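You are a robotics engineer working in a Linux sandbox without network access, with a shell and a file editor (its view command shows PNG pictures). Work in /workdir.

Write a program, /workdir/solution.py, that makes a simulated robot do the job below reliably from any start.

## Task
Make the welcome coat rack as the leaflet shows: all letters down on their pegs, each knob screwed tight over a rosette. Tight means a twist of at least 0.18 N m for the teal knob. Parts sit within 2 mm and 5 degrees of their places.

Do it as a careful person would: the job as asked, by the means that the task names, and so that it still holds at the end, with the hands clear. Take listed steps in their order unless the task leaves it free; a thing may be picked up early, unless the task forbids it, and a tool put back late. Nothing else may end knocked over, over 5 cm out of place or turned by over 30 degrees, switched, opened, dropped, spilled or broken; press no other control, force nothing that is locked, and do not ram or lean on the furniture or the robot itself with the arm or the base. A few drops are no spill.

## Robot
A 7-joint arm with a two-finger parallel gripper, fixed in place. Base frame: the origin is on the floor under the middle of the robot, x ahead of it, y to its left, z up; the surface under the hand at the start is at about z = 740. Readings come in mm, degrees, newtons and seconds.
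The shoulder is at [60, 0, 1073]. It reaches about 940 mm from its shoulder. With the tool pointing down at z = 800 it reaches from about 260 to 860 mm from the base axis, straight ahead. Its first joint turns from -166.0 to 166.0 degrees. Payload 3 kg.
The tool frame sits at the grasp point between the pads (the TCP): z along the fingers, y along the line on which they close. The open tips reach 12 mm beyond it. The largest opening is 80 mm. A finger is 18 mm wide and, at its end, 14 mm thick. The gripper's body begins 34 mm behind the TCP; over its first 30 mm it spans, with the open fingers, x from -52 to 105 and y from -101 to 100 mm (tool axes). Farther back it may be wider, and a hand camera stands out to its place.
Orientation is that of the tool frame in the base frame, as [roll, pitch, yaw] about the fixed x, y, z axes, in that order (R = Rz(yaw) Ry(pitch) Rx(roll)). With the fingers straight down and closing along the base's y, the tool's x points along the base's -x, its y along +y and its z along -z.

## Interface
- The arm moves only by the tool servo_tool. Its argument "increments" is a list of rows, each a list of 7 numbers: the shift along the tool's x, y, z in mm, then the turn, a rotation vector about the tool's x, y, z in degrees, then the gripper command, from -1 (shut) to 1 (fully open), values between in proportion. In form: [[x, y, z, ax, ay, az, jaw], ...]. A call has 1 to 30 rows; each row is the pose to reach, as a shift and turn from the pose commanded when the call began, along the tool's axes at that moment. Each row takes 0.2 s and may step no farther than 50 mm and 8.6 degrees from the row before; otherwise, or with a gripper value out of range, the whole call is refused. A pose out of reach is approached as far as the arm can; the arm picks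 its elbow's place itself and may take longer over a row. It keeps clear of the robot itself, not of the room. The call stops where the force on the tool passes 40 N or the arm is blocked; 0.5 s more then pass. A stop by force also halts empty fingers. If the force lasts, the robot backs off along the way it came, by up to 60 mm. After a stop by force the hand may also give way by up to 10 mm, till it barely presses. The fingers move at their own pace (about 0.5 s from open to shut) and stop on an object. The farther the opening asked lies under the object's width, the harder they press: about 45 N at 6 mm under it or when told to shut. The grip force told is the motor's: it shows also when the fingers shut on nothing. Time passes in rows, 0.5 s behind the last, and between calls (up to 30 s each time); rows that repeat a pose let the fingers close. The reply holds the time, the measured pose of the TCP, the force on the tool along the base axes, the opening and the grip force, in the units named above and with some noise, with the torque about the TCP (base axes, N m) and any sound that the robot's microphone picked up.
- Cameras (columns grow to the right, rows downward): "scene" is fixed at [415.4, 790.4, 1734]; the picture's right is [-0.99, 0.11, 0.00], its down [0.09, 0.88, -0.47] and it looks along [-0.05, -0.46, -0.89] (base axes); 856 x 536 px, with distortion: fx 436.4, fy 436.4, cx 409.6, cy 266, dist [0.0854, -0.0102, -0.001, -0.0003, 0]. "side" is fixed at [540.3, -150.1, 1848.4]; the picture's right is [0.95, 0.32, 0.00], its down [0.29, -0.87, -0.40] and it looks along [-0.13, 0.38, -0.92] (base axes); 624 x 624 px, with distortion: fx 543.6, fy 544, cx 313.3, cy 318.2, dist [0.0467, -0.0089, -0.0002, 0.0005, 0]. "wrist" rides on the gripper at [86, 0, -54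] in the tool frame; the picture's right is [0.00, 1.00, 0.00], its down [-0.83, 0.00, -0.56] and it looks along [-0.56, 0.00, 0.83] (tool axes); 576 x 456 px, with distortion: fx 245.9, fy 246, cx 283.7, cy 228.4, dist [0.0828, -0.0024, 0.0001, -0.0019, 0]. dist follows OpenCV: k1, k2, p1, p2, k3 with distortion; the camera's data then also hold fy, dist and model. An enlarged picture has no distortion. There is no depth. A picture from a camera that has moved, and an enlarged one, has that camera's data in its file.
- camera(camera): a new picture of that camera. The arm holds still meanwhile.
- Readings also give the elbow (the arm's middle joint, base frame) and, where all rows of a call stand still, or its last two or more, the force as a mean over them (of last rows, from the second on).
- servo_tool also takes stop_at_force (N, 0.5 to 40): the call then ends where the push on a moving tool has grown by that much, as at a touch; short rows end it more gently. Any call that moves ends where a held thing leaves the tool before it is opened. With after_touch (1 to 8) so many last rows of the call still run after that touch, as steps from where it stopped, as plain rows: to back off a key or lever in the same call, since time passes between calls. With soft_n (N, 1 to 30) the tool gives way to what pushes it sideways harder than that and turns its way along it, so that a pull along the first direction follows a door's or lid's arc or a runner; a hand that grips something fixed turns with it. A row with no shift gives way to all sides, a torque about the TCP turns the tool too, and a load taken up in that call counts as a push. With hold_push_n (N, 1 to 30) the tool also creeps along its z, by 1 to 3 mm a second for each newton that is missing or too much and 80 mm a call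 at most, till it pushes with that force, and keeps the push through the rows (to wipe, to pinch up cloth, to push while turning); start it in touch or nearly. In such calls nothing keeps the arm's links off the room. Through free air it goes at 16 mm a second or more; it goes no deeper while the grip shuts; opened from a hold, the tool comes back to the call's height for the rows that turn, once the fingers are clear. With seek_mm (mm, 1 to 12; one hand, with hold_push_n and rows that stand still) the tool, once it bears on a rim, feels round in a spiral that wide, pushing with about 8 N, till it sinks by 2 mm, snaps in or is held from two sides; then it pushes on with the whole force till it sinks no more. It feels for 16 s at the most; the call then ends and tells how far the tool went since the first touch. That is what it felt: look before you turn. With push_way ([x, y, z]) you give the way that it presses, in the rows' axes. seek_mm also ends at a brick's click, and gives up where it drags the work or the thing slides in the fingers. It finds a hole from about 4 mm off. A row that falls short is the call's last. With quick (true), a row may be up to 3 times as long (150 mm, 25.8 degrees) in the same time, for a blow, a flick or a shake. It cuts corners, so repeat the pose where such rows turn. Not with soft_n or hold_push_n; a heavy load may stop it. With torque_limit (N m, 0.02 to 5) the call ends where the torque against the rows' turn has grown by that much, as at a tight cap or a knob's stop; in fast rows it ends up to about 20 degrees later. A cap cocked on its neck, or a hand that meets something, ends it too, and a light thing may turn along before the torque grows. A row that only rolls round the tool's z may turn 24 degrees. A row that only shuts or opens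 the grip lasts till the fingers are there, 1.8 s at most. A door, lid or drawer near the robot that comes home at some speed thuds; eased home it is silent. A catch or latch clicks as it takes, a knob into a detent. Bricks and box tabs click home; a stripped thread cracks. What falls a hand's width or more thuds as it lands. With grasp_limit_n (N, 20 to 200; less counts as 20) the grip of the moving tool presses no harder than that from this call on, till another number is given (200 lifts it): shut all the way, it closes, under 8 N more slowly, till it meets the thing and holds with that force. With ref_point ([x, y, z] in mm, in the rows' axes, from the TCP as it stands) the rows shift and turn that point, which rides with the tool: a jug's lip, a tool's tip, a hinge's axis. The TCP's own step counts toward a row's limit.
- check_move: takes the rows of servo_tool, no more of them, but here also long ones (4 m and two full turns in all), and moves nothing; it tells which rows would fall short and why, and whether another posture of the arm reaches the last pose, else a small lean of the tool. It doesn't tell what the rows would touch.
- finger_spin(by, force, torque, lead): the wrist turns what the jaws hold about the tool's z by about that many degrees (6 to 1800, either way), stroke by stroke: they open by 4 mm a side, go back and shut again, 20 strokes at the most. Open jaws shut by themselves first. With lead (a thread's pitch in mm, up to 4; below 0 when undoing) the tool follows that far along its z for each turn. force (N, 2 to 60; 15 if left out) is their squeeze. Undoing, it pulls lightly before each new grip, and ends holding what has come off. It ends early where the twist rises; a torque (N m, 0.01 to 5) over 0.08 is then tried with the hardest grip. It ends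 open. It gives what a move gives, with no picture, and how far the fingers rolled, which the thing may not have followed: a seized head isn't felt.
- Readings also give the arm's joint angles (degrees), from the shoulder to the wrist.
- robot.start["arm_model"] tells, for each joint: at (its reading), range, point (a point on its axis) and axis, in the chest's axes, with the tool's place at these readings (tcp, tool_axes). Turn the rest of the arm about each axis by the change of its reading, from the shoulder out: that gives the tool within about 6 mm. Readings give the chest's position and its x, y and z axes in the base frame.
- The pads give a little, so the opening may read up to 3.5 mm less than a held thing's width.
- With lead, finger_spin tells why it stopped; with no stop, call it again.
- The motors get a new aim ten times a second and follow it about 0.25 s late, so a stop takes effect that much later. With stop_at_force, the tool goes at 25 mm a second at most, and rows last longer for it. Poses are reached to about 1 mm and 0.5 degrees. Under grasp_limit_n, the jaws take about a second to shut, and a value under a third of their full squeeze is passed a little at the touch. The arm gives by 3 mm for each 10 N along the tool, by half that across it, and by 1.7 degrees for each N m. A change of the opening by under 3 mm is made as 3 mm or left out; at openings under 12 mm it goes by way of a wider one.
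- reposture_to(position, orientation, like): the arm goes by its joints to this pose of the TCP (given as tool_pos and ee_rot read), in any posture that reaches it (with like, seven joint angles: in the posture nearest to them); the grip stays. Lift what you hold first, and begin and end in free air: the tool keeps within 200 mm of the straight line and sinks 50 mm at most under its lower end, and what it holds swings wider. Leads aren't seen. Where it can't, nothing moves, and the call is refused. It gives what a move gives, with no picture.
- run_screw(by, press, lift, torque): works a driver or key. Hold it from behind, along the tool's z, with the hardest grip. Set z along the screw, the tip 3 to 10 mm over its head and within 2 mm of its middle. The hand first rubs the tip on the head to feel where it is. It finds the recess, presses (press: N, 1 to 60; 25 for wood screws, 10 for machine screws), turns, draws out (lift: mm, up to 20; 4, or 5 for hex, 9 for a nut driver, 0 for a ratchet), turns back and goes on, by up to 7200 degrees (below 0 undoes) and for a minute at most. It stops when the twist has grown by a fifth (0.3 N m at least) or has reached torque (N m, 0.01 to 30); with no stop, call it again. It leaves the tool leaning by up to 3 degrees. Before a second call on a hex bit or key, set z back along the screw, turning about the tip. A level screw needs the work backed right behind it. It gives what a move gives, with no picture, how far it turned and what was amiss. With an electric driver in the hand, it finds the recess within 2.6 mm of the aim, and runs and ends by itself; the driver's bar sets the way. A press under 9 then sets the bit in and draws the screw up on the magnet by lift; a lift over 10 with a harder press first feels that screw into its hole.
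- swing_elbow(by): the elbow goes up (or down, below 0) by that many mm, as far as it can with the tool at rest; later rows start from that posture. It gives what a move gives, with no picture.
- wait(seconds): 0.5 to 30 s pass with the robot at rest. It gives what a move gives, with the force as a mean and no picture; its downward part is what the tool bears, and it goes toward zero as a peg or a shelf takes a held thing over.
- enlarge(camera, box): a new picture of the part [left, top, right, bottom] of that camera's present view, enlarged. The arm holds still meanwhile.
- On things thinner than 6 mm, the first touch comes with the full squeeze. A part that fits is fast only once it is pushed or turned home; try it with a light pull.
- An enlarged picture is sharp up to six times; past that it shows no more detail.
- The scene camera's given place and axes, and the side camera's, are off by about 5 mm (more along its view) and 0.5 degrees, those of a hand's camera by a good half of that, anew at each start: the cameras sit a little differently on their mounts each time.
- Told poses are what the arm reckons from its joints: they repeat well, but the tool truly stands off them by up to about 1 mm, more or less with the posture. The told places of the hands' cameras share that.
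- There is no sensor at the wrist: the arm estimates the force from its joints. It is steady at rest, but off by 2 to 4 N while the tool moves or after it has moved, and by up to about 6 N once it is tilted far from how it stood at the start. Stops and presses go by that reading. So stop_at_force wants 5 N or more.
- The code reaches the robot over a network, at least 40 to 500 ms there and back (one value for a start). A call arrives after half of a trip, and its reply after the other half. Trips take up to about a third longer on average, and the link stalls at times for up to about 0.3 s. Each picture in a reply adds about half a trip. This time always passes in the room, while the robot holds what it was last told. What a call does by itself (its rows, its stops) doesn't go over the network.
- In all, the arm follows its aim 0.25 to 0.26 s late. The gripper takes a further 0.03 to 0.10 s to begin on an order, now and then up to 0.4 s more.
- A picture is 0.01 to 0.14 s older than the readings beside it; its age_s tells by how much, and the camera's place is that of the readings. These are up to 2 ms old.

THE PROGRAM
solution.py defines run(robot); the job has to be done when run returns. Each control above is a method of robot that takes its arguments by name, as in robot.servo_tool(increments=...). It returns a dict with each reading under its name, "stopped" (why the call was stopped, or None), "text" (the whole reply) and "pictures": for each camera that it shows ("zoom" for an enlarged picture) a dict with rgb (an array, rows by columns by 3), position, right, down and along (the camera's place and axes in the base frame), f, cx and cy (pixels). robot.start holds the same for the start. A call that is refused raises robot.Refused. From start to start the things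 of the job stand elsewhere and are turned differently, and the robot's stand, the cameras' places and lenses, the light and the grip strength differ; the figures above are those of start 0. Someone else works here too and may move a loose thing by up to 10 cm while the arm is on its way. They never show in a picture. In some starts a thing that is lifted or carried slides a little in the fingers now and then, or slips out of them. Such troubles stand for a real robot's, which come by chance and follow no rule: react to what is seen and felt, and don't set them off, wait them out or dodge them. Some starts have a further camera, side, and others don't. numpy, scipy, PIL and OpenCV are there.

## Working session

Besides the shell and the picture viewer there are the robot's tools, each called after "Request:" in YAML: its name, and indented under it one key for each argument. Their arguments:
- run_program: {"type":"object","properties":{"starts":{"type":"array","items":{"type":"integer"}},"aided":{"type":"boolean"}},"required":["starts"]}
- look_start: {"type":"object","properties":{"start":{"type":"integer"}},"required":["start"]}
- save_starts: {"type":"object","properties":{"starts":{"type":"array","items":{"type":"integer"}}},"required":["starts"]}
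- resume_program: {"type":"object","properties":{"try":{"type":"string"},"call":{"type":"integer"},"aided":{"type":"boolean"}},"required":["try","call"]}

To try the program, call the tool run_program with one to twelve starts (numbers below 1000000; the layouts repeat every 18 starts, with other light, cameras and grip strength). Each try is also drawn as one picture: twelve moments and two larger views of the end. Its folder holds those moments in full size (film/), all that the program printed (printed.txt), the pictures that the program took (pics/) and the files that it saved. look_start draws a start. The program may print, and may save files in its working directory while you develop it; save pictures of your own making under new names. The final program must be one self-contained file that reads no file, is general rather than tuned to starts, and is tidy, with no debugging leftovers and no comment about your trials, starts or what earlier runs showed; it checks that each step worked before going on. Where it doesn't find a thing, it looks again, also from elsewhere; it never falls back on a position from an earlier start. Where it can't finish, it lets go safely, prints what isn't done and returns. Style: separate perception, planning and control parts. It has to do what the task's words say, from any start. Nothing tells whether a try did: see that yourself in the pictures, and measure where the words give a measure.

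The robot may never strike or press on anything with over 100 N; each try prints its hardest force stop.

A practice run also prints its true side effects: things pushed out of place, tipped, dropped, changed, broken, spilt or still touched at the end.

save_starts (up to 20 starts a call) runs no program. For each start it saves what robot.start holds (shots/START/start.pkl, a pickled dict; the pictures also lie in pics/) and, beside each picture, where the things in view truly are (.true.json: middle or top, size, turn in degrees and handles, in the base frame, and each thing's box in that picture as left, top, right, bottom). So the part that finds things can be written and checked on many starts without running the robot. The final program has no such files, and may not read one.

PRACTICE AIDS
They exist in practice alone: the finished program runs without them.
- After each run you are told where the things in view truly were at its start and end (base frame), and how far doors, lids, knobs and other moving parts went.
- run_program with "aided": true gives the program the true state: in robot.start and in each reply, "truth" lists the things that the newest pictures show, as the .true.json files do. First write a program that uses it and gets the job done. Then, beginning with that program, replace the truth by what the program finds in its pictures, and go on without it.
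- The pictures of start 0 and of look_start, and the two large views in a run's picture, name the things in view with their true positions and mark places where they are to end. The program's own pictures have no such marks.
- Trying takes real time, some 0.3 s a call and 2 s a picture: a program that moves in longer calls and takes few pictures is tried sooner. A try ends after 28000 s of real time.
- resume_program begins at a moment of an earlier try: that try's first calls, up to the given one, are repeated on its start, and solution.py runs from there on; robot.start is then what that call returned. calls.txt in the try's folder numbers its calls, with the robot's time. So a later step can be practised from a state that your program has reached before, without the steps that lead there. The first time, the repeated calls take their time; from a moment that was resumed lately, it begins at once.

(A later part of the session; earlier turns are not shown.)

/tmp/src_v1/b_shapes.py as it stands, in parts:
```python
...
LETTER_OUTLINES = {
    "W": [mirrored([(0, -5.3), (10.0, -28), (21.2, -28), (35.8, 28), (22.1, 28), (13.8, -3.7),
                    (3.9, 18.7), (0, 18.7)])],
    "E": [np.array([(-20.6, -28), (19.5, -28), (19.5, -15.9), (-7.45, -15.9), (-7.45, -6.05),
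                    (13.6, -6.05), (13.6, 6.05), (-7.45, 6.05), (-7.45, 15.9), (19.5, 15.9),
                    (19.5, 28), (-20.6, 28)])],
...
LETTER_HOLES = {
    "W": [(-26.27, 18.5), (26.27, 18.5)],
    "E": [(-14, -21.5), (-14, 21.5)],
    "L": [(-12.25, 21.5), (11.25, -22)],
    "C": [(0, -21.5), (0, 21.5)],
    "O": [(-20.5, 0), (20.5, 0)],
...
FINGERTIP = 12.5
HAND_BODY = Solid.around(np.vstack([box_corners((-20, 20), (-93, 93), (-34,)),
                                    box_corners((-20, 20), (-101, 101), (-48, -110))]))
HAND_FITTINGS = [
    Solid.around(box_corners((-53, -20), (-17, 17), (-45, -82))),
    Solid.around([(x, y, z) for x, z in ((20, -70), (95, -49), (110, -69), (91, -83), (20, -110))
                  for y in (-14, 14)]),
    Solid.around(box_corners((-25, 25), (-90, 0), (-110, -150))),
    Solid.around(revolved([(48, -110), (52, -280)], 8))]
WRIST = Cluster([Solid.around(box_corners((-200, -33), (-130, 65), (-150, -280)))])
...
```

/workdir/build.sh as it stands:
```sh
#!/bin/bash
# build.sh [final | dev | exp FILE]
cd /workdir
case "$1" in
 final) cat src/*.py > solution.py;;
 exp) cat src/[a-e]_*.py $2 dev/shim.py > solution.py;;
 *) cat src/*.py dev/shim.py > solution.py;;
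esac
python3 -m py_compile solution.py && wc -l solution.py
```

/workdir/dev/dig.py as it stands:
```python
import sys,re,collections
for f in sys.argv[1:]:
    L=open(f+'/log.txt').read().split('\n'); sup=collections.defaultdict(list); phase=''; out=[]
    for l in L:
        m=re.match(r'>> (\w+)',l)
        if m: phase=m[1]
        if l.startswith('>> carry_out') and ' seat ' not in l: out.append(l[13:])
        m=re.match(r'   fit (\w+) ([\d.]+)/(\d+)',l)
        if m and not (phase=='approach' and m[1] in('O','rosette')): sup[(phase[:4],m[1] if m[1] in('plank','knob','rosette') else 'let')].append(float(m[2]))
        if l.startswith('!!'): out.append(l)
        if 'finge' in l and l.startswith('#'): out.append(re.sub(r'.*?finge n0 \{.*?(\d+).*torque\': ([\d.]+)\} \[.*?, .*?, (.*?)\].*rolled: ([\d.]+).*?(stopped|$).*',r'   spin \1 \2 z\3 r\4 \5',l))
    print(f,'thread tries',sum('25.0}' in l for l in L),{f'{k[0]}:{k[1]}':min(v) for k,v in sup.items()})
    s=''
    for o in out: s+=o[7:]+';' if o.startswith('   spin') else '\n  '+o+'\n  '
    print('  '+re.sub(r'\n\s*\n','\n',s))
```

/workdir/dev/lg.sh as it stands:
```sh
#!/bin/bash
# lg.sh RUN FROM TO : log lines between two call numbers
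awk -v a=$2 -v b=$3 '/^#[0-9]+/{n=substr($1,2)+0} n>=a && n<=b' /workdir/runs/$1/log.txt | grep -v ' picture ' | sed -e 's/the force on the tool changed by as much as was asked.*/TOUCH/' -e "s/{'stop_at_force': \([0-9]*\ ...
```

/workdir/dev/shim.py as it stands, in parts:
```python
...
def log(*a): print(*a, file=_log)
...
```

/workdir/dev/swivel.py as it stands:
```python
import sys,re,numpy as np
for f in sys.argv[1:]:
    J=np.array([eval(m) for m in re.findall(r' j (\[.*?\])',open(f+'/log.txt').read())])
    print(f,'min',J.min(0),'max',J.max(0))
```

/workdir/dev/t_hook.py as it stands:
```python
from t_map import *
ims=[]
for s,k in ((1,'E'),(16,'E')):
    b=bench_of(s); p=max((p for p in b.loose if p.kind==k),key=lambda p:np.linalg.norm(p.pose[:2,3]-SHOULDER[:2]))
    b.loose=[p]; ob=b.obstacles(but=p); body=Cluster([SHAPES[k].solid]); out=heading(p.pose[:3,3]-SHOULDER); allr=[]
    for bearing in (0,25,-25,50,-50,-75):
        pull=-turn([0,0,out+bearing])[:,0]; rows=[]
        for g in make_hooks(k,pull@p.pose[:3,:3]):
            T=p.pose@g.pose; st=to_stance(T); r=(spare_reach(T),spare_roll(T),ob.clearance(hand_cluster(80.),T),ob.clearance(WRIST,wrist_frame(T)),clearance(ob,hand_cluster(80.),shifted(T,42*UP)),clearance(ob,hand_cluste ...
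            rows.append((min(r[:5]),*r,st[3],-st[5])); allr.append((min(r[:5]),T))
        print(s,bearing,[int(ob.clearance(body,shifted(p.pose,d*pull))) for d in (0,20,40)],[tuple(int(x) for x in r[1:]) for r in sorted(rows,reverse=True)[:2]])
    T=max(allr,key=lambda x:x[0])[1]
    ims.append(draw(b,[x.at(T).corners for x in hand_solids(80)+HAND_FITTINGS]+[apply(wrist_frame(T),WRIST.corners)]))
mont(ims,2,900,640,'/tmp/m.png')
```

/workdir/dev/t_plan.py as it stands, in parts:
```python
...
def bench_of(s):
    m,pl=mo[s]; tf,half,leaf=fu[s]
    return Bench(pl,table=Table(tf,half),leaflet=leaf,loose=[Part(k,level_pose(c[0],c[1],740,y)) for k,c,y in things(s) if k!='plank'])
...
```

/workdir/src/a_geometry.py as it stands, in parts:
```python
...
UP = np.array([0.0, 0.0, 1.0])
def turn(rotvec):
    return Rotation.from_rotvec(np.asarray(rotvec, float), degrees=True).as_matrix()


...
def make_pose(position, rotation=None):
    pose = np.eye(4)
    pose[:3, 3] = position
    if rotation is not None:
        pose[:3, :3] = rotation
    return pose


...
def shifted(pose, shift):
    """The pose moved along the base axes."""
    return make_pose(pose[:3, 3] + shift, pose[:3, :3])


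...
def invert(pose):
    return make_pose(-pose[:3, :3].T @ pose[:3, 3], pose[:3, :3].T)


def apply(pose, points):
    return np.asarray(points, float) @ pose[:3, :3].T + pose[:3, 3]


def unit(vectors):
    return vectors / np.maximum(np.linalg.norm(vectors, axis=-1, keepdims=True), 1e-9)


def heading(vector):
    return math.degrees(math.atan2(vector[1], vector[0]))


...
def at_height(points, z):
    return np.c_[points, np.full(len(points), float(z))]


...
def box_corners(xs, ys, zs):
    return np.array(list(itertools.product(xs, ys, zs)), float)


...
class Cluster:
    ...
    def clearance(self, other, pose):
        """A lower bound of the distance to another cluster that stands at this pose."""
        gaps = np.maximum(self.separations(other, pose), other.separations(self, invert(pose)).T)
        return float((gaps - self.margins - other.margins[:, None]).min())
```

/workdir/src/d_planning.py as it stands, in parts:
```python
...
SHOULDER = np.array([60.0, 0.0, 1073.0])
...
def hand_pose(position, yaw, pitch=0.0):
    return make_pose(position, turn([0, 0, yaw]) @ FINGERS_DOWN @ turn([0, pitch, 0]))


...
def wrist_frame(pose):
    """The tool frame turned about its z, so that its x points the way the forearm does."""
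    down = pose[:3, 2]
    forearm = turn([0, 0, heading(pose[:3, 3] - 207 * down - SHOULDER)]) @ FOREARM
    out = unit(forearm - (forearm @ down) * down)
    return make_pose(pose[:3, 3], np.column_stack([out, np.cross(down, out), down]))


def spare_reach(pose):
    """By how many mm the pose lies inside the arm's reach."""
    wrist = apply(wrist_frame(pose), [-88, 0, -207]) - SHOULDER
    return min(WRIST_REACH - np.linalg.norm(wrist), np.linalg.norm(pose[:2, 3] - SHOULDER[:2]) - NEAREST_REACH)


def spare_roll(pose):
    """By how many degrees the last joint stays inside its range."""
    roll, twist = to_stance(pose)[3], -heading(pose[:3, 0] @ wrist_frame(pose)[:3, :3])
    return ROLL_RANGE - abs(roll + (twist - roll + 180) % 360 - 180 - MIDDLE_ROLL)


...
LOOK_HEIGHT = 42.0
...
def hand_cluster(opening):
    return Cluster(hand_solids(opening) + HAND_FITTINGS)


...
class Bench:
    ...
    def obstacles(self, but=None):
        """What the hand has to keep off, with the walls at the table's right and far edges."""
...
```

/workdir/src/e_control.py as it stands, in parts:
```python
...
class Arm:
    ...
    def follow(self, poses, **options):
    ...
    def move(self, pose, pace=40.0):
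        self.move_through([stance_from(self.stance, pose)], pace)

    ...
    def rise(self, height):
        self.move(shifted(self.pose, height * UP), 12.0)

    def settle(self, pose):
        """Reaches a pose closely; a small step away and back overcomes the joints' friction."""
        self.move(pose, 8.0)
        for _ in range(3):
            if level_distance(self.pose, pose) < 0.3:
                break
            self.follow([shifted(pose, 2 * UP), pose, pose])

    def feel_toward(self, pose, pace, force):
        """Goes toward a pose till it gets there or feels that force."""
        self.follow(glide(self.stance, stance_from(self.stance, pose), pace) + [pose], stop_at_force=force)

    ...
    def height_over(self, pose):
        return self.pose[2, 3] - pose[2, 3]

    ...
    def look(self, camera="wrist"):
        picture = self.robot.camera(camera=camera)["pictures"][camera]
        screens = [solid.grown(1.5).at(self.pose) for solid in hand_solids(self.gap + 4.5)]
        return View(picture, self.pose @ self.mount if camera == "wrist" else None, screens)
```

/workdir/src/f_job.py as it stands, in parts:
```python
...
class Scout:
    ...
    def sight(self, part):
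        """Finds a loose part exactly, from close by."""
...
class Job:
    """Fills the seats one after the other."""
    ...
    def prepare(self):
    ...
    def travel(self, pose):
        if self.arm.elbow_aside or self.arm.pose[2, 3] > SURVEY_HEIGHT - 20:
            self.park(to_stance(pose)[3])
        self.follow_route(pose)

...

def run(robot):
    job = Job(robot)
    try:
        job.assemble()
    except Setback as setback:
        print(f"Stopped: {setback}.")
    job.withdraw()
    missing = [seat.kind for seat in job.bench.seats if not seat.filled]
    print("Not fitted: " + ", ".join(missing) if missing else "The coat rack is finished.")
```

Request:
run_program:
  starts: [2,5,9,11,15,17]
  aided: true

```text
start 2: the program ran to its end; ended at 1068 s after 342 calls; force stops 1, the hardest at 40 N; side effects: none; picture: runs/015_start2/film.png
truly, at the start (base frame, mm): blue plank middle [365.0, 378.0, 761.0], turned -46.0 degrees; wooden w letter middle [237.0, 671.0, 748.0], turned -47.0 degrees; wooden e letter middle [39.0, 592.0, 748.0], turned -72.0 degrees; wooden l letter middle [283.0, 835.0, 748.0], turned -78.0 degrees; wooden c letter middle [132.0, 723.0, 748.0], turned 68.0 degrees; wooden o letter middle [126.0, 558.0, 748.0], turned -141.0 degrees; wooden m letter middle [358.0, 770.0, 748.0], turned 171.0 degrees; wooden e letter middle [322.0, 640.0, 748.0], turned -16.0 degrees; gilt rosette middle [563.0, 163.0, 745.0], turned -30.0 degrees; gilt rosette middle [442.0, 86.0, 745.0], turned -96.0 degrees; gilt rosette middle [588.0, 78.0, 745.0], turned 48.0 degrees; teal knob middle [580.0, -11.0, 758.0], turned -132.0 degrees; teal knob middle [770.0, 199.0, 758.0], turned 18.0 degrees; teal knob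 middle [662.0, 118.0, 758.0], turned -96.0 degrees
truly, at the end (base frame, mm): blue plank middle [363.0, 374.0, 761.0], turned -46.0 degrees; wooden w letter middle [273.0, 521.0, 770.0], turned -46.0 degrees; wooden e letter middle [516.0, 267.0, 770.0], turned -46.0 degrees; wooden l letter middle [352.0, 439.0, 770.0], turned -46.0 degrees; wooden c letter middle [388.0, 401.0, 770.0], turned -46.0 degrees; wooden o letter middle [429.0, 359.0, 770.0], turned 134.0 degrees; wooden m letter middle [475.0, 310.0, 770.0], turned -46.0 degrees; wooden e letter middle [318.0, 474.0, 770.0], turned -46.0 degrees; gilt rosette middle [434.0, 242.0, 767.0], turned 14.0 degrees; gilt rosette middle [234.0, 451.0, 767.0], turned -136.0 degrees; gilt rosette middle [334.0, 347.0, 767.0], turned 104.0 degrees; teal knob middle [435.0, 242.0, 790.0], turned -80.0 degrees; teal knob middle [334.0, 347.0, 790.0], turned 73.0 degrees; teal knob middle [234.0, 452.0, 790.0], turned -50.0 degrees; coat rack leaflet middle [622.0, 520.0, 873.0], turned -57.0 degrees
The coat rack is finished.

start 5: the program ran to its end; ended at 1153 s after 354 calls; force stops 0; side effects: none; picture: runs/015_start5/film.png
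truly, at the start (base frame, mm): blue plank middle [434.0, 376.0, 761.0], turned -44.0 degrees; wooden w letter middle [213.0, 664.0, 748.0], turned 179.0 degrees; wooden e letter middle [7.0, 575.0, 748.0], turned -119.0 degrees; wooden l letter middle [224.0, 365.0, 748.0], turned 149.0 degrees; wooden c letter middle [102.0, 617.0, 748.0], turned 58.0 degrees; wooden o letter middle [247.0, 820.0, 748.0], turned -174.0 degrees; wooden m letter middle [392.0, 751.0, 748.0], turned 71.0 degrees; wooden e letter middle [135.0, 712.0, 748.0], turned 126.0 degrees; gilt rosette middle [312.0, 291.0, 745.0], turned -45.0 degrees; gilt rosette middle [787.0, 257.0, 745.0], turned -96.0 degrees; gilt rosette middle [480.0, 138.0, 745.0], turned 109.0 degrees; teal knob middle [632.0, 62.0, 758.0], turned 107.0 degrees; teal knob middle [551.0, 98.0, 758.0], turned 84.0 degrees; teal knob middle [413.0, 199.0, 758.0], turned 59.0 degrees
truly, at the end (base frame, mm): blue plank middle [432.0, 374.0, 761.0], turned -44.0 degrees; wooden w letter middle [337.0, 518.0, 770.0], turned -44.0 degrees; wooden e letter middle [384.0, 472.0, 770.0], turned -44.0 degrees; wooden l letter middle [418.0, 439.0, 770.0], turned -44.0 degrees; wooden c letter middle [456.0, 402.0, 770.0], turned -44.0 degrees; wooden o letter middle [498.0, 361.0, 770.0], turned 136.0 degrees; wooden m letter middle [546.0, 314.0, 770.0], turned -44.0 degrees; wooden e letter middle [589.0, 272.0, 770.0], turned -44.0 degrees; gilt rosette middle [300.0, 446.0, 767.0], turned 16.0 degrees; gilt rosette middle [509.0, 244.0, 767.0], turned -164.0 degrees; gilt rosette middle [404.0, 346.0, 767.0], turned 136.0 degrees; teal knob middle [508.0, 244.0, 790.0], turned 132.0 degrees; teal knob middle [404.0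, 346.0, 790.0], turned 108.0 degrees; teal knob middle [301.0, 447.0, 790.0], turned 87.0 degrees; coat rack leaflet middle [615.0, 488.0, 873.0], turned -45.0 degrees
#30 approach: the W is not where it was
The coat rack is finished.

start 9: the program ran to its end; ended at 1182 s after 354 calls; force stops 0; side effects: none; picture: runs/015_start9/film.png
truly, at the start (base frame, mm): blue plank middle [445.0, 398.0, 761.0], turned -48.0 degrees; wooden w letter middle [245.0, 720.0, 748.0], turned -58.0 degrees; wooden e letter middle [180.0, 460.0, 748.0], turned -76.0 degrees; wooden l letter middle [170.0, 657.0, 748.0], turned 114.0 degrees; wooden c letter middle [409.0, 778.0, 748.0], turned -180.0 degrees; wooden o letter middle [219.0, 593.0, 748.0], turned 168.0 degrees; wooden m letter middle [238.0, 393.0, 748.0], turned 113.0 degrees; wooden e letter middle [330.0, 684.0, 748.0], turned 141.0 degrees; gilt rosette middle [698.0, 44.0, 745.0], turned 153.0 degrees; gilt rosette middle [761.0, 286.0, 745.0], turned 42.0 degrees; gilt rosette middle [848.0, 203.0, 745.0], turned -90.0 degrees; teal knob middle [689.0, 337.0, 758.0], turned 141.0 degrees; teal knob middle [645.0, 124.0, 758.0], turned 138.0 degrees; teal knob middle [574.0, 482.0, 758.0], turned 165.0 degrees
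truly, at the end (base frame, mm): blue plank middle [443.0, 395.0, 761.0], turned -48.0 degrees; wooden w letter middle [357.0, 544.0, 770.0], turned -48.0 degrees; wooden e letter middle [401.0, 496.0, 770.0], turned -48.0 degrees; wooden l letter middle [433.0, 460.0, 770.0], turned -48.0 degrees; wooden c letter middle [468.0, 422.0, 770.0], turned -47.0 degrees; wooden o letter middle [508.0, 378.0, 770.0], turned 132.0 degrees; wooden m letter middle [553.0, 328.0, 770.0], turned -48.0 degrees; wooden e letter middle [593.0, 284.0, 770.0], turned -48.0 degrees; gilt rosette middle [316.0, 475.0, 767.0], turned -78.0 degrees; gilt rosette middle [414.0, 368.0, 767.0], turned 72.0 degrees; gilt rosette middle [511.0, 261.0, 767.0], turned -48.0 degrees; teal knob middle [413.0, 368.0, 790.0], turned 158.0 degrees; teal knob middle [316.0, 476.0, 790.0], turned -176.0 degrees; teal knob middle [511.0, 261.0, 790.0], turned 152.0 degrees; coat rack leaflet middle [663.0, 599.0, 873.0], turned -46.0 degrees
#145 carry_out: stopped in row 5: the held thing left the tool; the commanded pose is 
The coat rack is finished.

start 11: the program ran to its end; ended at 1073 s after 313 calls; force stops 0; side effects: none; picture: runs/015_start11/film.png
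truly, at the start (base frame, mm): blue plank middle [536.0, 85.0, 761.0], turned -89.0 degrees; wooden w letter middle [499.0, 466.0, 748.0], turned 29.0 degrees; wooden e letter middle [340.0, 417.0, 748.0], turned -3.0 degrees; wooden l letter middle [378.0, 584.0, 748.0], turned 95.0 degrees; wooden c letter middle [595.0, 524.0, 748.0], turned -20.0 degrees; wooden o letter middle [463.0, 565.0, 748.0], turned 69.0 degrees; wooden m letter middle [380.0, 146.0, 748.0], turned 35.0 degrees; wooden e letter middle [369.0, 260.0, 748.0], turned 109.0 degrees; gilt rosette middle [472.0, -226.0, 745.0], turned 80.0 degrees; gilt rosette middle [367.0, -211.0, 745.0], turned 154.0 degrees; gilt rosette middle [392.0, -16.0, 745.0], turned 128.0 degrees; teal knob middle [559.0, -250.0, 758.0], turned 136.0 degrees; teal knob middle [749.0, -240.0, 758.0], turned -52.0 degrees; teal knob middle [780.0, -107.0, 758.0], turned 55.0 degrees
truly, at the end (base frame, mm): blue plank middle [534.0, 86.0, 761.0], turned -89.0 degrees; wooden w letter middle [568.0, 255.0, 770.0], turned -90.0 degrees; wooden e letter middle [569.0, 190.0, 770.0], turned -89.0 degrees; wooden l letter middle [570.0, 142.0, 770.0], turned -89.0 degrees; wooden c letter middle [570.0, 89.0, 770.0], turned -89.0 degrees; wooden o letter middle [571.0, 30.0, 770.0], turned 91.0 degrees; wooden m letter middle [572.0, -37.0, 770.0], turned -89.0 degrees; wooden e letter middle [572.0, -97.0, 770.0], turned -89.0 degrees; gilt rosette middle [496.0, -60.0, 767.0], turned 91.0 degrees; gilt rosette middle [493.0, 231.0, 767.0], turned -89.0 degrees; gilt rosette middle [494.0, 86.0, 767.0], turned 151.0 degrees; teal knob middle [494.0, 85.0, 790.0], turned -172.0 degrees; teal knob middle [492.0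, 230.0, 790.0], turned -3.0 degrees; teal knob middle [495.0, -59.0, 790.0], turned -55.0 degrees; coat rack leaflet middle [763.0, 183.0, 873.0], turned -96.0 degrees
The coat rack is finished.

start 15: the program ran to its end; ended at 1137 s after 356 calls; force stops 0; side effects: none; picture: runs/015_start15/film.png
truly, at the start (base frame, mm): blue plank middle [410.0, 394.0, 761.0], turned -42.0 degrees; wooden w letter middle [236.0, 656.0, 748.0], turned 103.0 degrees; wooden e letter middle [54.0, 497.0, 748.0], turned -137.0 degrees; wooden l letter middle [141.0, 577.0, 748.0], turned -95.0 degrees; wooden c letter middle [361.0, 827.0, 748.0], turned 133.0 degrees; wooden o letter middle [55.0, 633.0, 748.0], turned -41.0 degrees; wooden m letter middle [323.0, 735.0, 748.0], turned -136.0 degrees; wooden e letter middle [141.0, 717.0, 748.0], turned 130.0 degrees; gilt rosette middle [611.0, 128.0, 745.0], turned 8.0 degrees; gilt rosette middle [736.0, 158.0, 745.0], turned 63.0 degrees; gilt rosette middle [455.0, 125.0, 745.0], turned -152.0 degrees; teal knob middle [596.0, 32.0, 758.0], turned -87.0 degrees; teal knob middle [507.0, 55.0, 758.0], turned 126.0 degrees; teal knob middle [787.0, 233.0, 758.0], turned 26.0 degrees; coat rack leaflet middle [584.0, 559.0, 873.0], turned -46.0 degrees
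truly, at the end (base frame, mm): blue plank middle [410.0, 394.0, 761.0], turned -41.0 degrees; wooden w letter middle [306.0, 531.0, 770.0], turned -40.0 degrees; wooden e letter middle [355.0, 489.0, 770.0], turned -40.0 degrees; wooden l letter middle [392.0, 457.0, 770.0], turned -41.0 degrees; wooden c letter middle [432.0, 423.0, 770.0], turned -40.0 degrees; wooden o letter middle [477.0, 385.0, 770.0], turned -40.0 degrees; wooden m letter middle [527.0, 341.0, 770.0], turned -41.0 degrees; wooden e letter middle [573.0, 303.0, 770.0], turned -40.0 degrees; gilt rosette middle [384.0, 363.0, 767.0], turned 49.0 degrees; gilt rosette middle [495.0, 270.0, 767.0], turned 110.0 degrees; gilt rosette middle [273.0, 458.0, 767.0], turned -40.0 degrees; teal knob middle [384.0, 364.0, 790.0], turned -44.0 degrees; teal knob middle [274.0, 458.0, 790.0], turned -179.0 degrees; teal knob middle [494.0, 269.0, 790.0], turned 47.0 degrees; coat rack leaflet middle [584.0, 559.0, 873.0], turned -46.0 degrees
The coat rack is finished.

start 17: the program ran to its end; ended at 1033 s after 307 calls; force stops 0; side effects: none; picture: runs/015_start17/film.png
truly, at the start (base frame, mm): blue plank middle [460.0, 389.0, 761.0], turned -45.0 degrees; wooden w letter middle [367.0, 709.0, 748.0], turned -42.0 degrees; wooden e letter middle [64.0, 577.0, 748.0], turned 162.0 degrees; wooden l letter middle [228.0, 591.0, 748.0], turned -173.0 degrees; wooden c letter middle [454.0, 598.0, 748.0], turned 37.0 degrees; wooden o letter middle [153.0, 511.0, 748.0], turned 13.0 degrees; wooden m letter middle [271.0, 379.0, 748.0], turned 74.0 degrees; wooden e letter middle [113.0, 665.0, 748.0], turned 129.0 degrees; gilt rosette middle [384.0, 278.0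, 745.0], turned -1.0 degrees; gilt rosette middle [694.0, 229.0, 745.0], turned 146.0 degrees; gilt rosette middle [902.0, 194.0, 745.0], turned 115.0 degrees; teal knob middle [483.0, 173.0, 758.0], turned 36.0 degrees; teal knob middle [799.0, 241.0, 758.0], turned -114.0 degrees; teal knob middle [744.0, 73.0, 758.0], turned 151.0 degrees
truly, at the end (base frame, mm): blue plank middle [459.0, 387.0, 761.0], turned -45.0 degrees; wooden w letter middle [366.0, 532.0, 770.0], turned -45.0 degrees; wooden e letter middle [411.0, 486.0, 770.0], turned -45.0 degrees; wooden l letter middle [446.0, 451.0, 770.0], turned -45.0 degrees; wooden c letter middle [483.0, 414.0, 770.0], turned -45.0 degrees; wooden o letter middle [524.0, 372.0, 770.0], turned -45.0 degrees; wooden m letter middle [571.0, 325.0, 770.0], turned -45.0 degrees; wooden e letter middle [614.0, 283.0, 770.0], turned -45.0 degrees; gilt rosette middle [430.0, 359.0, 767.0], turned -15.0 degrees; gilt rosette middle [329.0, 461.0, 767.0], turned -106.0 degrees; gilt rosette middle [533.0, 256.0, 767.0], turned 165.0 degrees; teal knob middle [328.0, 461.0, 790.0], turned 58.0 degrees; teal knob middle [430.0, 359.0, 790.0], turned -86.0 degrees; teal knob middle [533.0, 256.0, 790.0], turned -153.0 degrees; coat rack leaflet middle [723.0, 536.0, 873.0], turned -44.0 degrees
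The coat rack is finished.
```

```bash
cd /workdir && sed -i "s/sum('25.0}' in l for l in L)/sum('seek_mm' in l for l in L)/; s/thread tries/seeks/" dev/dig.py && python3 dev/swivel.py runs/015_*; for r in runs/015_*; do echo $r; grep -B3 'seek_mm' $r/log.txt | grep seek_mm | sed -e 's/.*\} \[[^]]*, \([0-9.]*\)\].*first touch:/z \1/' | cut -c1-120; done; grep -B6 -A2 'passed its limit' runs/015_start2/log.txt | cut -c1-230; grep -c REFUSED runs/015_*/log.txt; grep -c '>> park' runs/015_*/log.txt
```

```text
runs/015_start11 min [ -23  -33  -57   68  -15   -2 -161] max [ 66  65  15 168  82  65  81]
runs/015_start15 min [  7 -28 -22  41 -87   8 -94] max [ 82  81  39 153  22  66 103]
runs/015_start17 min [  19  -28  -65   48  -55  -33 -157] max [ 92  79  18 154  28  69  84]
runs/015_start2 min [   0  -34  -22   36  -42    5 -146] max [ 85  83  38 157  71  65  90]
runs/015_start5 min [ -34  -34  -16   52  -83    4 -112] max [ 78  78  78 158  17  66 101]
runs/015_start9 min [  18  -28  -29   43  -63    9 -101] max [ 89  79  22 153  32  71  91]
runs/015_start11
runs/015_start15
z 805.1 [-0.2, 0.4, 0.0] stopped in row 5: it sank and bears again, or is held from two sides; the commanded pose is now
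runs/015_start17
runs/015_start2
runs/015_start5
runs/015_start9
   fit plank 1.00/165 [-0.09 -0.25  0.31  0.03 -0.02 -0.12] at [365.85 378.43 762.15]
#119 t199.7 servo n2  [390.5, 403.1, 795.7] [179.8, -0.2, -45.3] F [2.1, 0.9, -0.5] gap 54.8 j [33, 26, 16, 132, -17, 24, -72]
#120 t200.9 servo n3  [390.3, 404.1, 795.4] [179.4, 0.0, -45.2] F [2.8, 0.6, -0.3] gap 54.8 j [33, 26, 16, 131, -17, 25, -72]
#121 t202.1 servo n3  [390.4, 404.2, 795.6] [179.4, 0.0, -45.2] F [1.7, -0.7, -1.5] gap 54.8 j [33, 26, 16, 131, -17, 25, -72]
#122 t203.3 servo n3  [390.8, 402.9, 796.4] [179.4, 0.0, -45.7] F [1.8, 0.7, -0.4] gap 54.8 j [33, 26, 16, 131, -17, 25, -72]
#123 t208.0 servo n22 {'stop_at_force': 10.0} [390.7, 403.7, 778.1] [179.9, -0.3, -45.5] F [0.7, 0.3, 0.6] gap 54.8 j [34, 29, 14, 131, -19, 22, -70] stopped in row 20: the force on the tool changed by as much as was asked; the co
#124 t208.9 servo n3  [390.6, 403.7, 778.2] [179.9, -0.3, -45.6] F [1.6, 0.4, 1.0] gap 58.8 j [34, 29, 14, 131, -19, 22, -70] stopped in row 1: the force on the tool passed its limit at 40 N (the readings are from after the stop);
#125 t210.5 servo n5  [389.9, 403.8, 819.7] [-180.0, -0.3, -45.5] F [1.3, 0.3, 0.2] gap 68.0 j [32, 23, 18, 132, -16, 27, -72]
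#126 picture {'camera': 'wrist'}
runs/015_start11/log.txt:0
runs/015_start15/log.txt:0
runs/015_start17/log.txt:0
runs/015_start2/log.txt:0
runs/015_start5/log.txt:0
runs/015_start9/log.txt:0
runs/015_start11/log.txt:2
runs/015_start15/log.txt:2
runs/015_start17/log.txt:3
runs/015_start2/log.txt:2
runs/015_start5/log.txt:5
runs/015_start9/log.txt:4
```

```bash
cd /workdir && dev/lg.sh 015_start9 136 175 190 | grep -v 'repos'
```

```text
#136 t264.8 n3  [510.3 380.5 778.5] [179.4 0.1 -47.5] F [-0.1 -0.1 1.0] gap 67.3 j [31 35 9 116 -11 29 -85]
#137 t266.6 n5  [509.9 380.6 820.8] [179.5 0.1 -47.5] F [0.3 -0.2 1.5] gap 67.3 j [29 30 11 118 -10 34 -86]
   fit plank 0.98/364 [ 0.02 -0.43  0.14  0.08  0.01  0.07] at [445.39 398.82 762.93]
   fit O 1.00/195 [ 0.09  0.36 -0.17  0.46  0.21  0.14] at [509.63 380.76 762.37]
>> fill M (123.5 35.0 0.0)
>> approach 
#139 t270.2 n11  [247.1 372.7 821.1] [180.0 0.0 -67.4] F [1.4 0.0 3.3] gap 67.3 j [47 10 15 153 -9 18 -43]
#140 t271.5 n2  [247.3 372.8 798.1] [-180.0 0.0 -67.3] F [0.3 -0.6 1.2] gap 67.3 j [48 15 12 152 -13 14 -40]
   fit M 0.79/238 [-0.8   0.8  -0.38 -0.    0.06 -0.22] at [238.1  391.7  741.64]
>> carry_out M seat cost 3.1 from [247. 371. 756. 229.  -0.  -0.] to [540. 347. 777.  96.   0.  -0.] width 56
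#142 t273.3 n2  [246.3 371.6 787.3] [-180.0 0.0 -67.3] F [0.2 0.4 2.3] gap 67.3 j [50 17 11 152 -14 12 -39]
#143 t275.9 n9 f10 [246.6 371.3 756.2] [179.7 -0.4 -67.3] F [0.0 -0.6 2.0] gap 67.3 j [53 23 7 149 -18 9 -36]
#144 t277.6 n3  [246.6 371.3 756.3] [179.7 -0.4 -67.3] F [0.1 -0.5 2.1] gap 55.5 j [53 23 7 150 -18 9 -36]
#145 t279.4 n5  [246.2 370.8 797.7] [179.7 -0.4 -67.3] F [-1.2 -1.0 2.7] gap 0.0 j [48 15 13 152 -13 15 -40] stopped in row 5: the held thing left the tool
!! SETBACK stopped in row 5: the held thing left the tool
>> recover 
#146 t281.2 n3  [246.3 370.9 797.8] [179.8 -0.3 -67.4] F [-1.5 -0.6 1.9] gap 67.7 j [48 15 13 152 -13 15 -40]
#147 t283.1 n5  [246.7 370.7 839.9] [179.8 -0.3 -67.4] F [-0.4 -0.1 1.4] gap 67.7 j [45 7 18 153 -6 21 -45]
>> park 
#148 t284.5 n3  [246.3 371.2 899.8] [179.7 -0.3 -67.4] F [-0.5 -0.3 1.2] gap 67.7 j [44 -4 20 153 2 32 -51]
#149 t286.5 n5  [386.6 344.4 900.2] [179.9 -0.1 -83.9] F [0.1 0.9 1.7] gap 67.7 j [35 4 12 142 -2 34 -48]
   fit plank 0.92/643 [-0.15  6.47  0.73 -0.    0.02  0.32] at [446.1  399.26 762.73]
   parts [('E' 329 684) ('M' 239 387) ('knob' 574 480) ('knob' 688 337) ('rosette' 698 43) ('knob' 644 123) ('rosette' 848 203) ('rosette' 760 285)]
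>> approach 
>> park 
#164 t325.4 n4  [276.3 389.3 900.1] [179.8 -0.4 -73.4] F [0.5 0.0 1.7] gap 67.7 j [52 0 9 147 0 33 -45]
#165 t326.9 n3  [230.1 407.1 899.8] [-180.0 0.0 -66.8] F [0.4 -0.3 1.0] gap 67.7 j [55 0 12 148 0 32 -46]
#166 t328.6 n4  [230.4 408.5 799.0] [-180.0 0.0 -66.8] F [1.1 0.2 2.4] gap 67.7 j [56 17 9 147 -10 16 -39]
   fit M 0.76/244 [ 0.51  0.71 -0.48  0.    0.03 -0.17] at [237.9  387.67 741.51]
>> carry_out M seat cost 3.3 from [229. 408. 756. 225.  -0.  -0.] to [570. 315. 777. 101.   0.  -0.] width 56
#168 t330.5 n3  [229.4 407.4 786.4] [-180.0 0.0 -67.3] F [-0.4 -0.8 2.1] gap 67.7 j [57 19 8 147 -11 14 -38]
#169 t333.1 n9 f10 [229.8 407.9 756.7] [179.7 -0.4 -67.3] F [-0.7 -0.8 1.3] gap 67.7 j [59 24 6 145 -13 11 -36]
#170 t334.8 n3  [229.8 408.0 756.8] [179.7 -0.4 -67.3] F [-0.7 -0.7 1.3] gap 55.5 j [59 24 6 145 -13 11 -36]
#171 t336.6 n5  [229.3 408.1 798.4] [-179.9 -0.5 -67.2] F [-0.8 0.9 1.4] gap 55.5 j [59 17 7 147 -9 17 -38]
>> thread_on 
#172 t338.1 n2  [229.4 408.2 816.5] [-179.9 -0.5 -67.2] F [0.8 -0.4 1.2] gap 55.5 j [58 14 8 148 -8 19 -40]
#173 t343.8 n24  [569.6 314.2 815.4] [179.8 -0.5 132.3] F [0.4 0.1 1.7] gap 55.5 j [55 34 -23 116 23 35 64]
#174 t345.0 n2  [569.7 315.5 801.4] [179.7 -0.5 131.9] F [2.1 0.6 -0.2] gap 55.5 j [54 36 -22 115 24 34 64]
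   fit M 0.90/236 [-0.82 -0.53  1.29 -0.25 -0.33  0.06] at [555.62 331.09 784.73]
   fit plank 0.92/85 [-0.25 -0.44 -0.31 -0.32 -0.09 -0.2 ] at [445.61 399.15 762.42]
```

```bash
cd /workdir/dev && cat t_map.py && python3 t_hook.py && ls ../shots | head -30 && ls ../shots/1 ../shots/1/pics
```

```text
from t_plan import *
def draw(b,extra=(),S=0.62):
    im=np.full((500,700,3),255,np.uint8); T=invert(b.table.frame)
    def px(P): q=apply(T,P); return np.int32(np.c_[350+q[:,0]*S,220-q[:,1]*S])
    def poly(P,c,t=1): cv2.polylines(im,[cv2.convexHull(px(P))],True,c,t,cv2.LINE_AA)
    poly(apply(b.table.frame,box_corners(*(b.table.half[:,None]*[-1,1]),(0,))),(0,0,0))
    poly(PLANK.solid.at(b.plank).corners,(255,0,0)); poly(LEAFLET.at(b.leaflet).corners,(128,128,128))
    for r in (740,800): cv2.polylines(im,[px(at_height(arc(r,r,count=200,centre=SHOULDER[:2]),740))],True,(0,200,200))
    for p in b.loose:
        if p.kind in LETTER_OUTLINES: cv2.fillPoly(im,[px(apply(p.pose,at_height(o,0))) for o in LETTER_OUTLINES[p.kind]],(0,0,200))
        else: poly(p.solid.corners,(0,150,200) if p.kind=='rosette' else (120,120,0),2)
    for P in extra: poly(P,(0,160,0))
    return im
if __name__=='__main__':
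  ims=[]
  for s,k in ((1,'E'),(2,'L'),(7,'O'),(9,'C'),(13,'rosette'),(15,'C'),(16,'E'),(16,'knob'),(17,'rosette')):
    b=bench_of(s); p=max((p for p in b.loose if p.kind==k),key=lambda p:np.linalg.norm(p.pose[:2,3]-SHOULDER[:2]))
    im=draw(b,[apply(p.pose,at_height(arc(50,50),0))]); cv2.putText(im,f'{s} {k}',(5,20),0,.7,(0,0,0)); ims.append(im)
    ob=b.obstacles(but=p); rows=[]
    for g in ALL_GRIPS[k]:
        T=p.pose@g.pose; st=to_stance(T); rows.append((min(spare_reach(T),spare_roll(T),clearance(ob,hand_cluster(g.opening),T)),spare_reach(T),spare_roll(T),ob.clearance(hand_cluster(g.opening),T),ob.clearance(WRIST,wrist_frame(T)),st[3],-st[5]))
    print(s,k,'R%.0f'%np.linalg.norm(p.pose[:2,3]-SHOULDER[:2]),'edge %.0f'%b.table.margin(p.pose[:3,3]),[tuple(int(x) for x in r[1:]) for r in sorted(rows,reverse=True)[:4]])
  mont(ims,3,660,470,'/tmp/m.png')
1 0 [27, 20, 13] [(-6, 12, -13, 3, -13, -19, 366, 34), (-13, 37, -4, 0, -4, -11, 356, 34)]
1 25 [27, 12, -1] [(-3, 27, 1, 7, 1, -12, 361, 35), (2, 2, -6, 5, -6, -20, 371, 35)]
1 -25 [27, 28, 30] [(-22, 47, -15, -8, -15, -13, 353, 35), (-14, 21, -25, 0, -25, -23, 363, 34)]
1 50 [27, 8, -10] [(6, 16, 6, 3, 6, -12, 365, 34), (-1, 42, 15, -3, 15, -3, 355, 35)]
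1 -50 [27, 37, 47] [(-24, 77, -13, -8, -13, -7, 339, 34), (-12, 57, -26, -11, -26, -16, 349, 34)]
1 -75 [27, 43, 59] [(-21, 113, -19, 0, -19, -2, 324, 45), (-7, 103, -24, -22, -24, -18, 334, 45)]
16 0 [26, 19, 12] [(-8, 37, -1, 0, -1, -8, 356, 35), (-1, 12, -9, 2, -9, -16, 366, 35)]
16 25 [26, 12, -2] [(4, 27, 6, 7, 6, -7, 360, 35), (9, 3, 0, 6, 0, -14, 370, 35)]
16 -25 [26, 28, 29] [(-12, 69, -3, -3, -3, -12, 343, 35), (-1, 47, -15, -8, -15, -13, 352, 35)]
16 50 [26, 7, -11] [(24, 7, 5, 11, 5, -13, 364, 45), (15, 17, 12, 3, 12, -5, 364, 35)]
16 -50 [26, 36, 46] [(-7, 110, -1, -8, -1, -5, 328, 45), (-2, 78, -7, -8, -7, -7, 338, 35)]
16 -75 [26, 42, 58] [(-6, 114, -8, 1, -8, 4, 324, 45), (0, 85, -14, -2, -14, 0, 333, 34)]
0
1
10
11
12
13
14
15
16
17
2
3
4
5
6
7
8
9
../shots/1:
pics
start.pkl

../shots/1/pics:
000_scene.json
000_scene.png
000_scene.true.json
000_side.json
000_side.png
000_side.true.json
000_wrist.json
000_wrist.png
000_wrist.true.json
```

View /tmp/m.png

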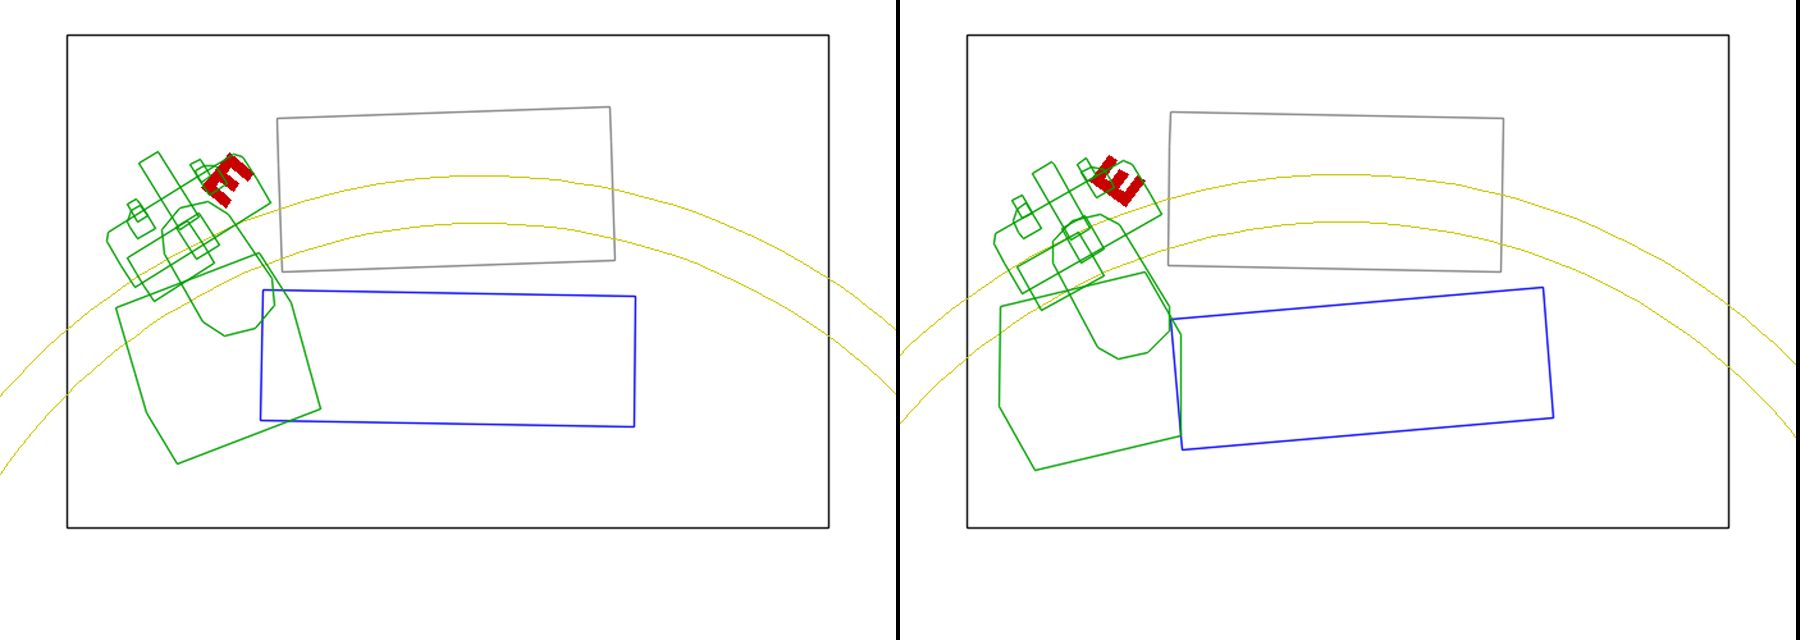

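```bash
cd /workdir/dev && cat > t_tip.py <<'EOF'
from t_map import *
def tip_pose(spot,yaw,pitch,lean,opening):
    R=hand_pose([0,0,0],yaw,pitch)@make_pose([0,0,0],turn([lean,0,0]))
    h=opening/2; C=box_corners((-9,9),(-h-14,-h,h,h+14),(FINGERTIP,)); P=apply(R,C); k=P[:,2].argmin()
    return shifted(R,spot-P[k]),C[k]
if __name__=='__main__':
  ims=[]
  for s,k in ((1,'E'),(16,'E')):
    b=bench_of(s); p=max((p for p in b.loose if p.kind==k),key=lambda p:np.linalg.norm(p.pose[:2,3]-SHOULDER[:2]))
    b.loose=[p]; ob=b.obstacles(but=p); out=heading(p.pose[:3,3]-SHOULDER)
    print(s,'E in leaflet',apply(invert(b.leaflet),p.pose[:3,3]),'yaw',heading((invert(b.leaflet)@p.pose)[:3,0]),'outward in E',out-heading(p.pose[:3,0]))
    for name,xy in (('hole-',(-14,-21.5)),('hole+',(-14,21.5)),('slot-',(0,-11)),('slot+',(0,11)),('slot- mouth',(10,-11)),('slot+ mouth',(10,11))):
        spot=apply(p.pose,[*xy,13]); rows=[]
        for opening,yaw,pitch,lean in itertools.product((0.,80.),range(0,360,10),range(-45,46,10),(-20,-15,-10,-5,5,10,15,20)):
            T,c=tip_pose(spot,out+yaw,pitch,lean,opening); r=spare_reach(T)
            if r<0 or spare_roll(T)<3: continue
            hc=hand_cluster(opening); floor=apply(T,np.vstack([x.corners for x in [HAND_BODY]+HAND_FITTINGS]))[:,2].min()-740
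            if floor<19: continue
            c1,c2=ob.clearance(hc,T),ob.clearance(WRIST,wrist_frame(T))
            rows.append((min(r,c1,c2),r,c1,c2,floor,opening,yaw,pitch,lean,T))
        rows.sort(key=lambda r:-r[0]); print('  ',name,[tuple(int(x) for x in r[1:-1]) for r in rows[:3]])
EOF
python3 t_tip.py
```

```text
1 E in leaflet [-274.31  116.67    0.1 ] yaw -41.779655521831124 outward in E 151.73106479546834
   hole- [(16, 8, 12, 20, 80, 160, -35, -15), (16, 8, 12, 35, 80, 340, 35, 15), (18, 5, 12, 38, 80, 350, 35, 10)]
   hole+ [(1, -22, 10, 38, 80, 350, 35, 10), (5, -23, 10, 37, 80, 0, 35, 5), (9, -29, -21, 26, 80, 340, 45, 20)]
   slot- [(4, 0, 30, 47, 80, 350, 25, 5), (4, 0, 30, 35, 80, 170, -25, -5), (1, 0, 27, 37, 80, 160, -25, -10)]
   slot+ [(1, -4, -6, 37, 80, 340, 35, 5), (9, -14, 0, 38, 80, 340, 35, 10), (6, -16, -7, 35, 80, 330, 35, 15)]
   slot- mouth [(3, 13, 8, 27, 80, 310, 45, 15), (5, 10, 3, 37, 80, 330, 35, 5), (3, 2, 28, 35, 80, 160, -25, -5)]
   slot+ mouth [(3, -6, -5, 26, 80, 310, 45, 20), (10, -11, -6, 37, 80, 340, 35, 5), (1, -12, -8, 22, 80, 130, -35, -20)]
16 E in leaflet [-274.63  106.04    0.61] yaw 55.1625228213186 outward in E 55.53080245811677
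   hole- [(14, 11, 22, 27, 80, 300, 45, 15), (9, 14, 22, 26, 80, 290, 45, 20), (18, 9, 18, 26, 80, 310, 45, 10)]
   hole+ [(10, 11, 36, 47, 80, 0, 25, 5), (10, 10, 36, 35, 80, 180, -25, -5), (22, 8, 11, 35, 80, 340, 35, 15)]
   slot- [(8, 8, 8, 24, 80, 320, 45, 5), (9, 6, 16, 26, 80, 300, 45, 20), (13, 4, 6, 27, 80, 310, 45, 15)]
   slot+ [(4, 1, 26, 47, 80, 350, 25, 5), (4, 1, 26, 35, 80, 170, -25, -5), (1, 1, 23, 37, 80, 160, -25, -10)]
   slot- mouth [(3, 3, 6, 24, 80, 320, 45, 5), (4, 0, 13, 26, 80, 300, 45, 20), (8, -1, 4, 27, 80, 310, 45, 15)]
   slot+ mouth [(1, 3, -4, 38, 80, 330, 35, 10), (12, -4, -1, 38, 80, 340, 35, 10), (5, 5, -6, 37, 80, 340, 35, 5)]
```

```bash
cd /workdir && cat > dev/exp/hole.py <<'EOF'
exec_src = None
EOF
python3 - <<'EOF'
f=open('/workdir/src/f_job.py').read()
f=f[:f.index('def run(robot):')]
f+='''
def tip_pose(spot,yaw,pitch,lean,opening=80):
    R=hand_pose([0,0,0],yaw,pitch)@make_pose([0,0,0],turn([lean,0,0]))
    h=opening/2; C=box_corners((-9,9),(-h-14,-h,h,h+14),(FINGERTIP,)); P=apply(R,C); k=P[:,2].argmin()
    return shifted(R,spot-P[k])
def tr(robot,p):
    c=[t for t in robot.truth or [] if 'letter' in t['name']]
    t=min(c,key=lambda t:np.linalg.norm(np.array(t['centre'][:2])-p[:2])) if c else None
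    return t and (t['name'],t['centre'],t['yaw'])
def run(robot):
    j=Job(robot); j.prepare(); a=j.arm; b=j.bench; a.opening=80.0
    letters=sorted([p for p in b.loose if p.kind in LETTER_OUTLINES],key=lambda p:np.linalg.norm(p.pose[:2,3]-SHOULDER[:2]))
    far=letters[-1]
    for p,(yaw,pitch,lean) in zip(letters[:3]+[far],((340,35,15),(340,45,20),(180,-25,-10),(340,35,15))):
      try:
        out=heading(p.pose[:3,3]-SHOULDER)
        def at():
            holes=apply(p.pose,at_height(np.array(LETTER_HOLES[p.kind],float),15)); h=holes[np.argmin(holes@b.leaflet[:3,0])]
            return tip_pose(h,out+yaw,pitch,lean)
        j.travel(shifted(at(),LOOK_HEIGHT*UP)); j.scout.sight(p); T=at(); log('BEFORE',tr(robot,p.pose[:3,3]),'aim',T[:3,3])
        a.move(shifted(T,12*UP),8); a.settle(shifted(T,5*UP)); a.feel_toward(shifted(T,-6*UP),1.2,6); log('DEPTH',a.height_over(T)); a.look()
        pull=-unit(T[:3,2]*[1,1,0]); pull=-turn([0,0,out+(yaw if pitch>0 else yaw-180)])[:,0]
        S=shifted(a.pose,-2*UP); a.follow([S]+[shifted(S,k*3*pull) for k in range(1,17)],stop_at_force=20); a.look()
        a.rise(LOOK_HEIGHT); a.look(); log('AFTER',tr(robot,p.pose[:3,3]+48*pull),'pull',48*pull); p.pose=shifted(p.pose,48*pull)
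      except Setback as e: log('SB',e)
'''
open('/workdir/dev/exp/hole.py','w').write(f)
EOF
./build.sh exp dev/exp/hole.py
```

```text
1712 solution.py
```

Request:
run_program:
  starts: [1,16]
  aided: true

```text
start 1: the program ran to its end; ended at 146 s after 84 calls; force stops 0; side effects: none; picture: runs/016_start1/film.png
truly, at the start (base frame, mm): blue plank middle [434.0, 430.0, 761.0], turned -46.0 degrees; wooden w letter middle [34.0, 654.0, 748.0], turned 59.0 degrees; wooden e letter middle [153.0, 504.0, 748.0], turned -74.0 degrees; wooden l letter middle [299.0, 710.0, 748.0], turned -26.0 degrees; wooden c letter middle [144.0, 736.0, 748.0], turned 32.0 degrees; wooden o letter middle [334.0, 332.0, 748.0], turned 134.0 degrees; wooden m letter middle [126.0, 589.0, 748.0], turned -39.0 degrees; wooden e letter middle [398.0, 786.0, 748.0], turned -85.0 degrees; gilt rosette middle [585.0, 123.0, 745.0], turned 163.0 degrees; gilt rosette middle [445.0, 219.0, 745.0], turned -140.0 degrees; gilt rosette middle [647.0, 73.0, 745.0], turned -126.0 degrees; teal knob middle [743.0, 328.0, 758.0], turned -114.0 degrees; teal knob middle [623.0, 210.0, 758.0], turned -166.0 degrees; teal knob middle [700.0, 183.0, 758.0], turned -100.0 degrees
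truly, at the end (base frame, mm): blue plank middle [434.0, 430.0, 761.0], turned -46.0 degrees; wooden w letter middle [34.0, 654.0, 748.0], turned 59.0 degrees; wooden e letter middle [142.0, 471.0, 748.0], turned -72.0 degrees; wooden l letter middle [299.0, 710.0, 748.0], turned -26.0 degrees; wooden c letter middle [144.0, 736.0, 748.0], turned 32.0 degrees; wooden o letter middle [295.0, 308.0, 748.0], turned 136.0 degrees; wooden m letter middle [120.0, 545.0, 748.0], turned -35.0 degrees; wooden e letter middle [369.0, 754.0, 748.0], turned -82.0 degrees; gilt rosette middle [585.0, 123.0, 745.0], turned 163.0 degrees; gilt rosette middle [445.0, 219.0, 745.0], turned -140.0 degrees; gilt rosette middle [647.0, 73.0, 745.0], turned -126.0 degrees; teal knob middle [743.0, 328.0, 758.0], turned -114.0 degrees; teal knob middle [623.0, 210.0, 758.0], turned -166.0 degrees; teal knob middle [700.0, 183.0, 758.0], turned -100.0 degrees; coat rack leaflet middle [578.0, 585.0, 873.0], turned -42.0 degrees

start 16: the program ran to its end; ended at 94 s after 55 calls; force stops 0; side effects: none; picture: runs/016_start16/film.png
truly, at the start (base frame, mm): blue plank middle [470.0, 374.0, 761.0], turned -40.0 degrees; wooden w letter middle [287.0, 633.0, 748.0], turned 122.0 degrees; wooden e letter middle [193.0, 536.0, 748.0], turned 147.0 degrees; wooden l letter middle [99.0, 565.0, 748.0], turned 89.0 degrees; wooden c letter middle [231.0, 732.0, 748.0], turned -9.0 degrees; wooden o letter middle [46.0, 631.0, 748.0], turned -37.0 degrees; wooden m letter middle [285.0, 808.0, 748.0], turned -127.0 degrees; wooden e letter middle [422.0, 760.0, 748.0], turned 9.0 degrees; gilt rosette middle [677.0, -8.0, 745.0], turned -19.0 degrees;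 gilt rosette middle [660.0, 84.0, 745.0], turned 120.0 degrees; gilt rosette middle [808.0, 258.0, 745.0], turned -146.0 degrees; teal knob middle [456.0, 163.0, 758.0], turned 174.0 degrees; teal knob middle [775.0, 339.0, 758.0], turned 3.0 degrees; teal knob middle [767.0, 101.0, 758.0], turned 51.0 degrees
truly, at the end (base frame, mm): blue plank middle [470.0, 374.0, 761.0], turned -40.0 degrees; wooden w letter middle [287.0, 633.0, 748.0], turned 122.0 degrees; wooden e letter middle [186.0, 527.0, 748.0], turned 147.0 degrees; wooden l letter middle [99.0, 565.0, 748.0], turned 89.0 degrees; wooden c letter middle [231.0, 732.0, 748.0], turned -9.0 degrees; wooden o letter middle [46.0, 631.0, 748.0], turned -37.0 degrees; wooden m letter middle [285.0, 808.0, 748.0], turned -127.0 degrees; wooden e letter middle [427.0, 755.0, 748.0], turned 11.0 degrees; gilt rosette middle [677.0, -8.0, 745.0], turned -19.0 degrees; gilt rosette middle [660.0, 84.0, 745.0], turned 120.0 degrees; gilt rosette middle [808.0, 258.0, 745.0], turned -146.0 degrees; teal knob middle [456.0, 163.0, 758.0], turned 174.0 degrees; teal knob middle [775.0, 339.0, 758.0], turned 3.0 degrees; teal knob middle [767.0, 101.0, 758.0], turned 51.0 degrees; coat rack leaflet middle [605.0, 552.0, 873.0], turned -47.0 degrees
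```

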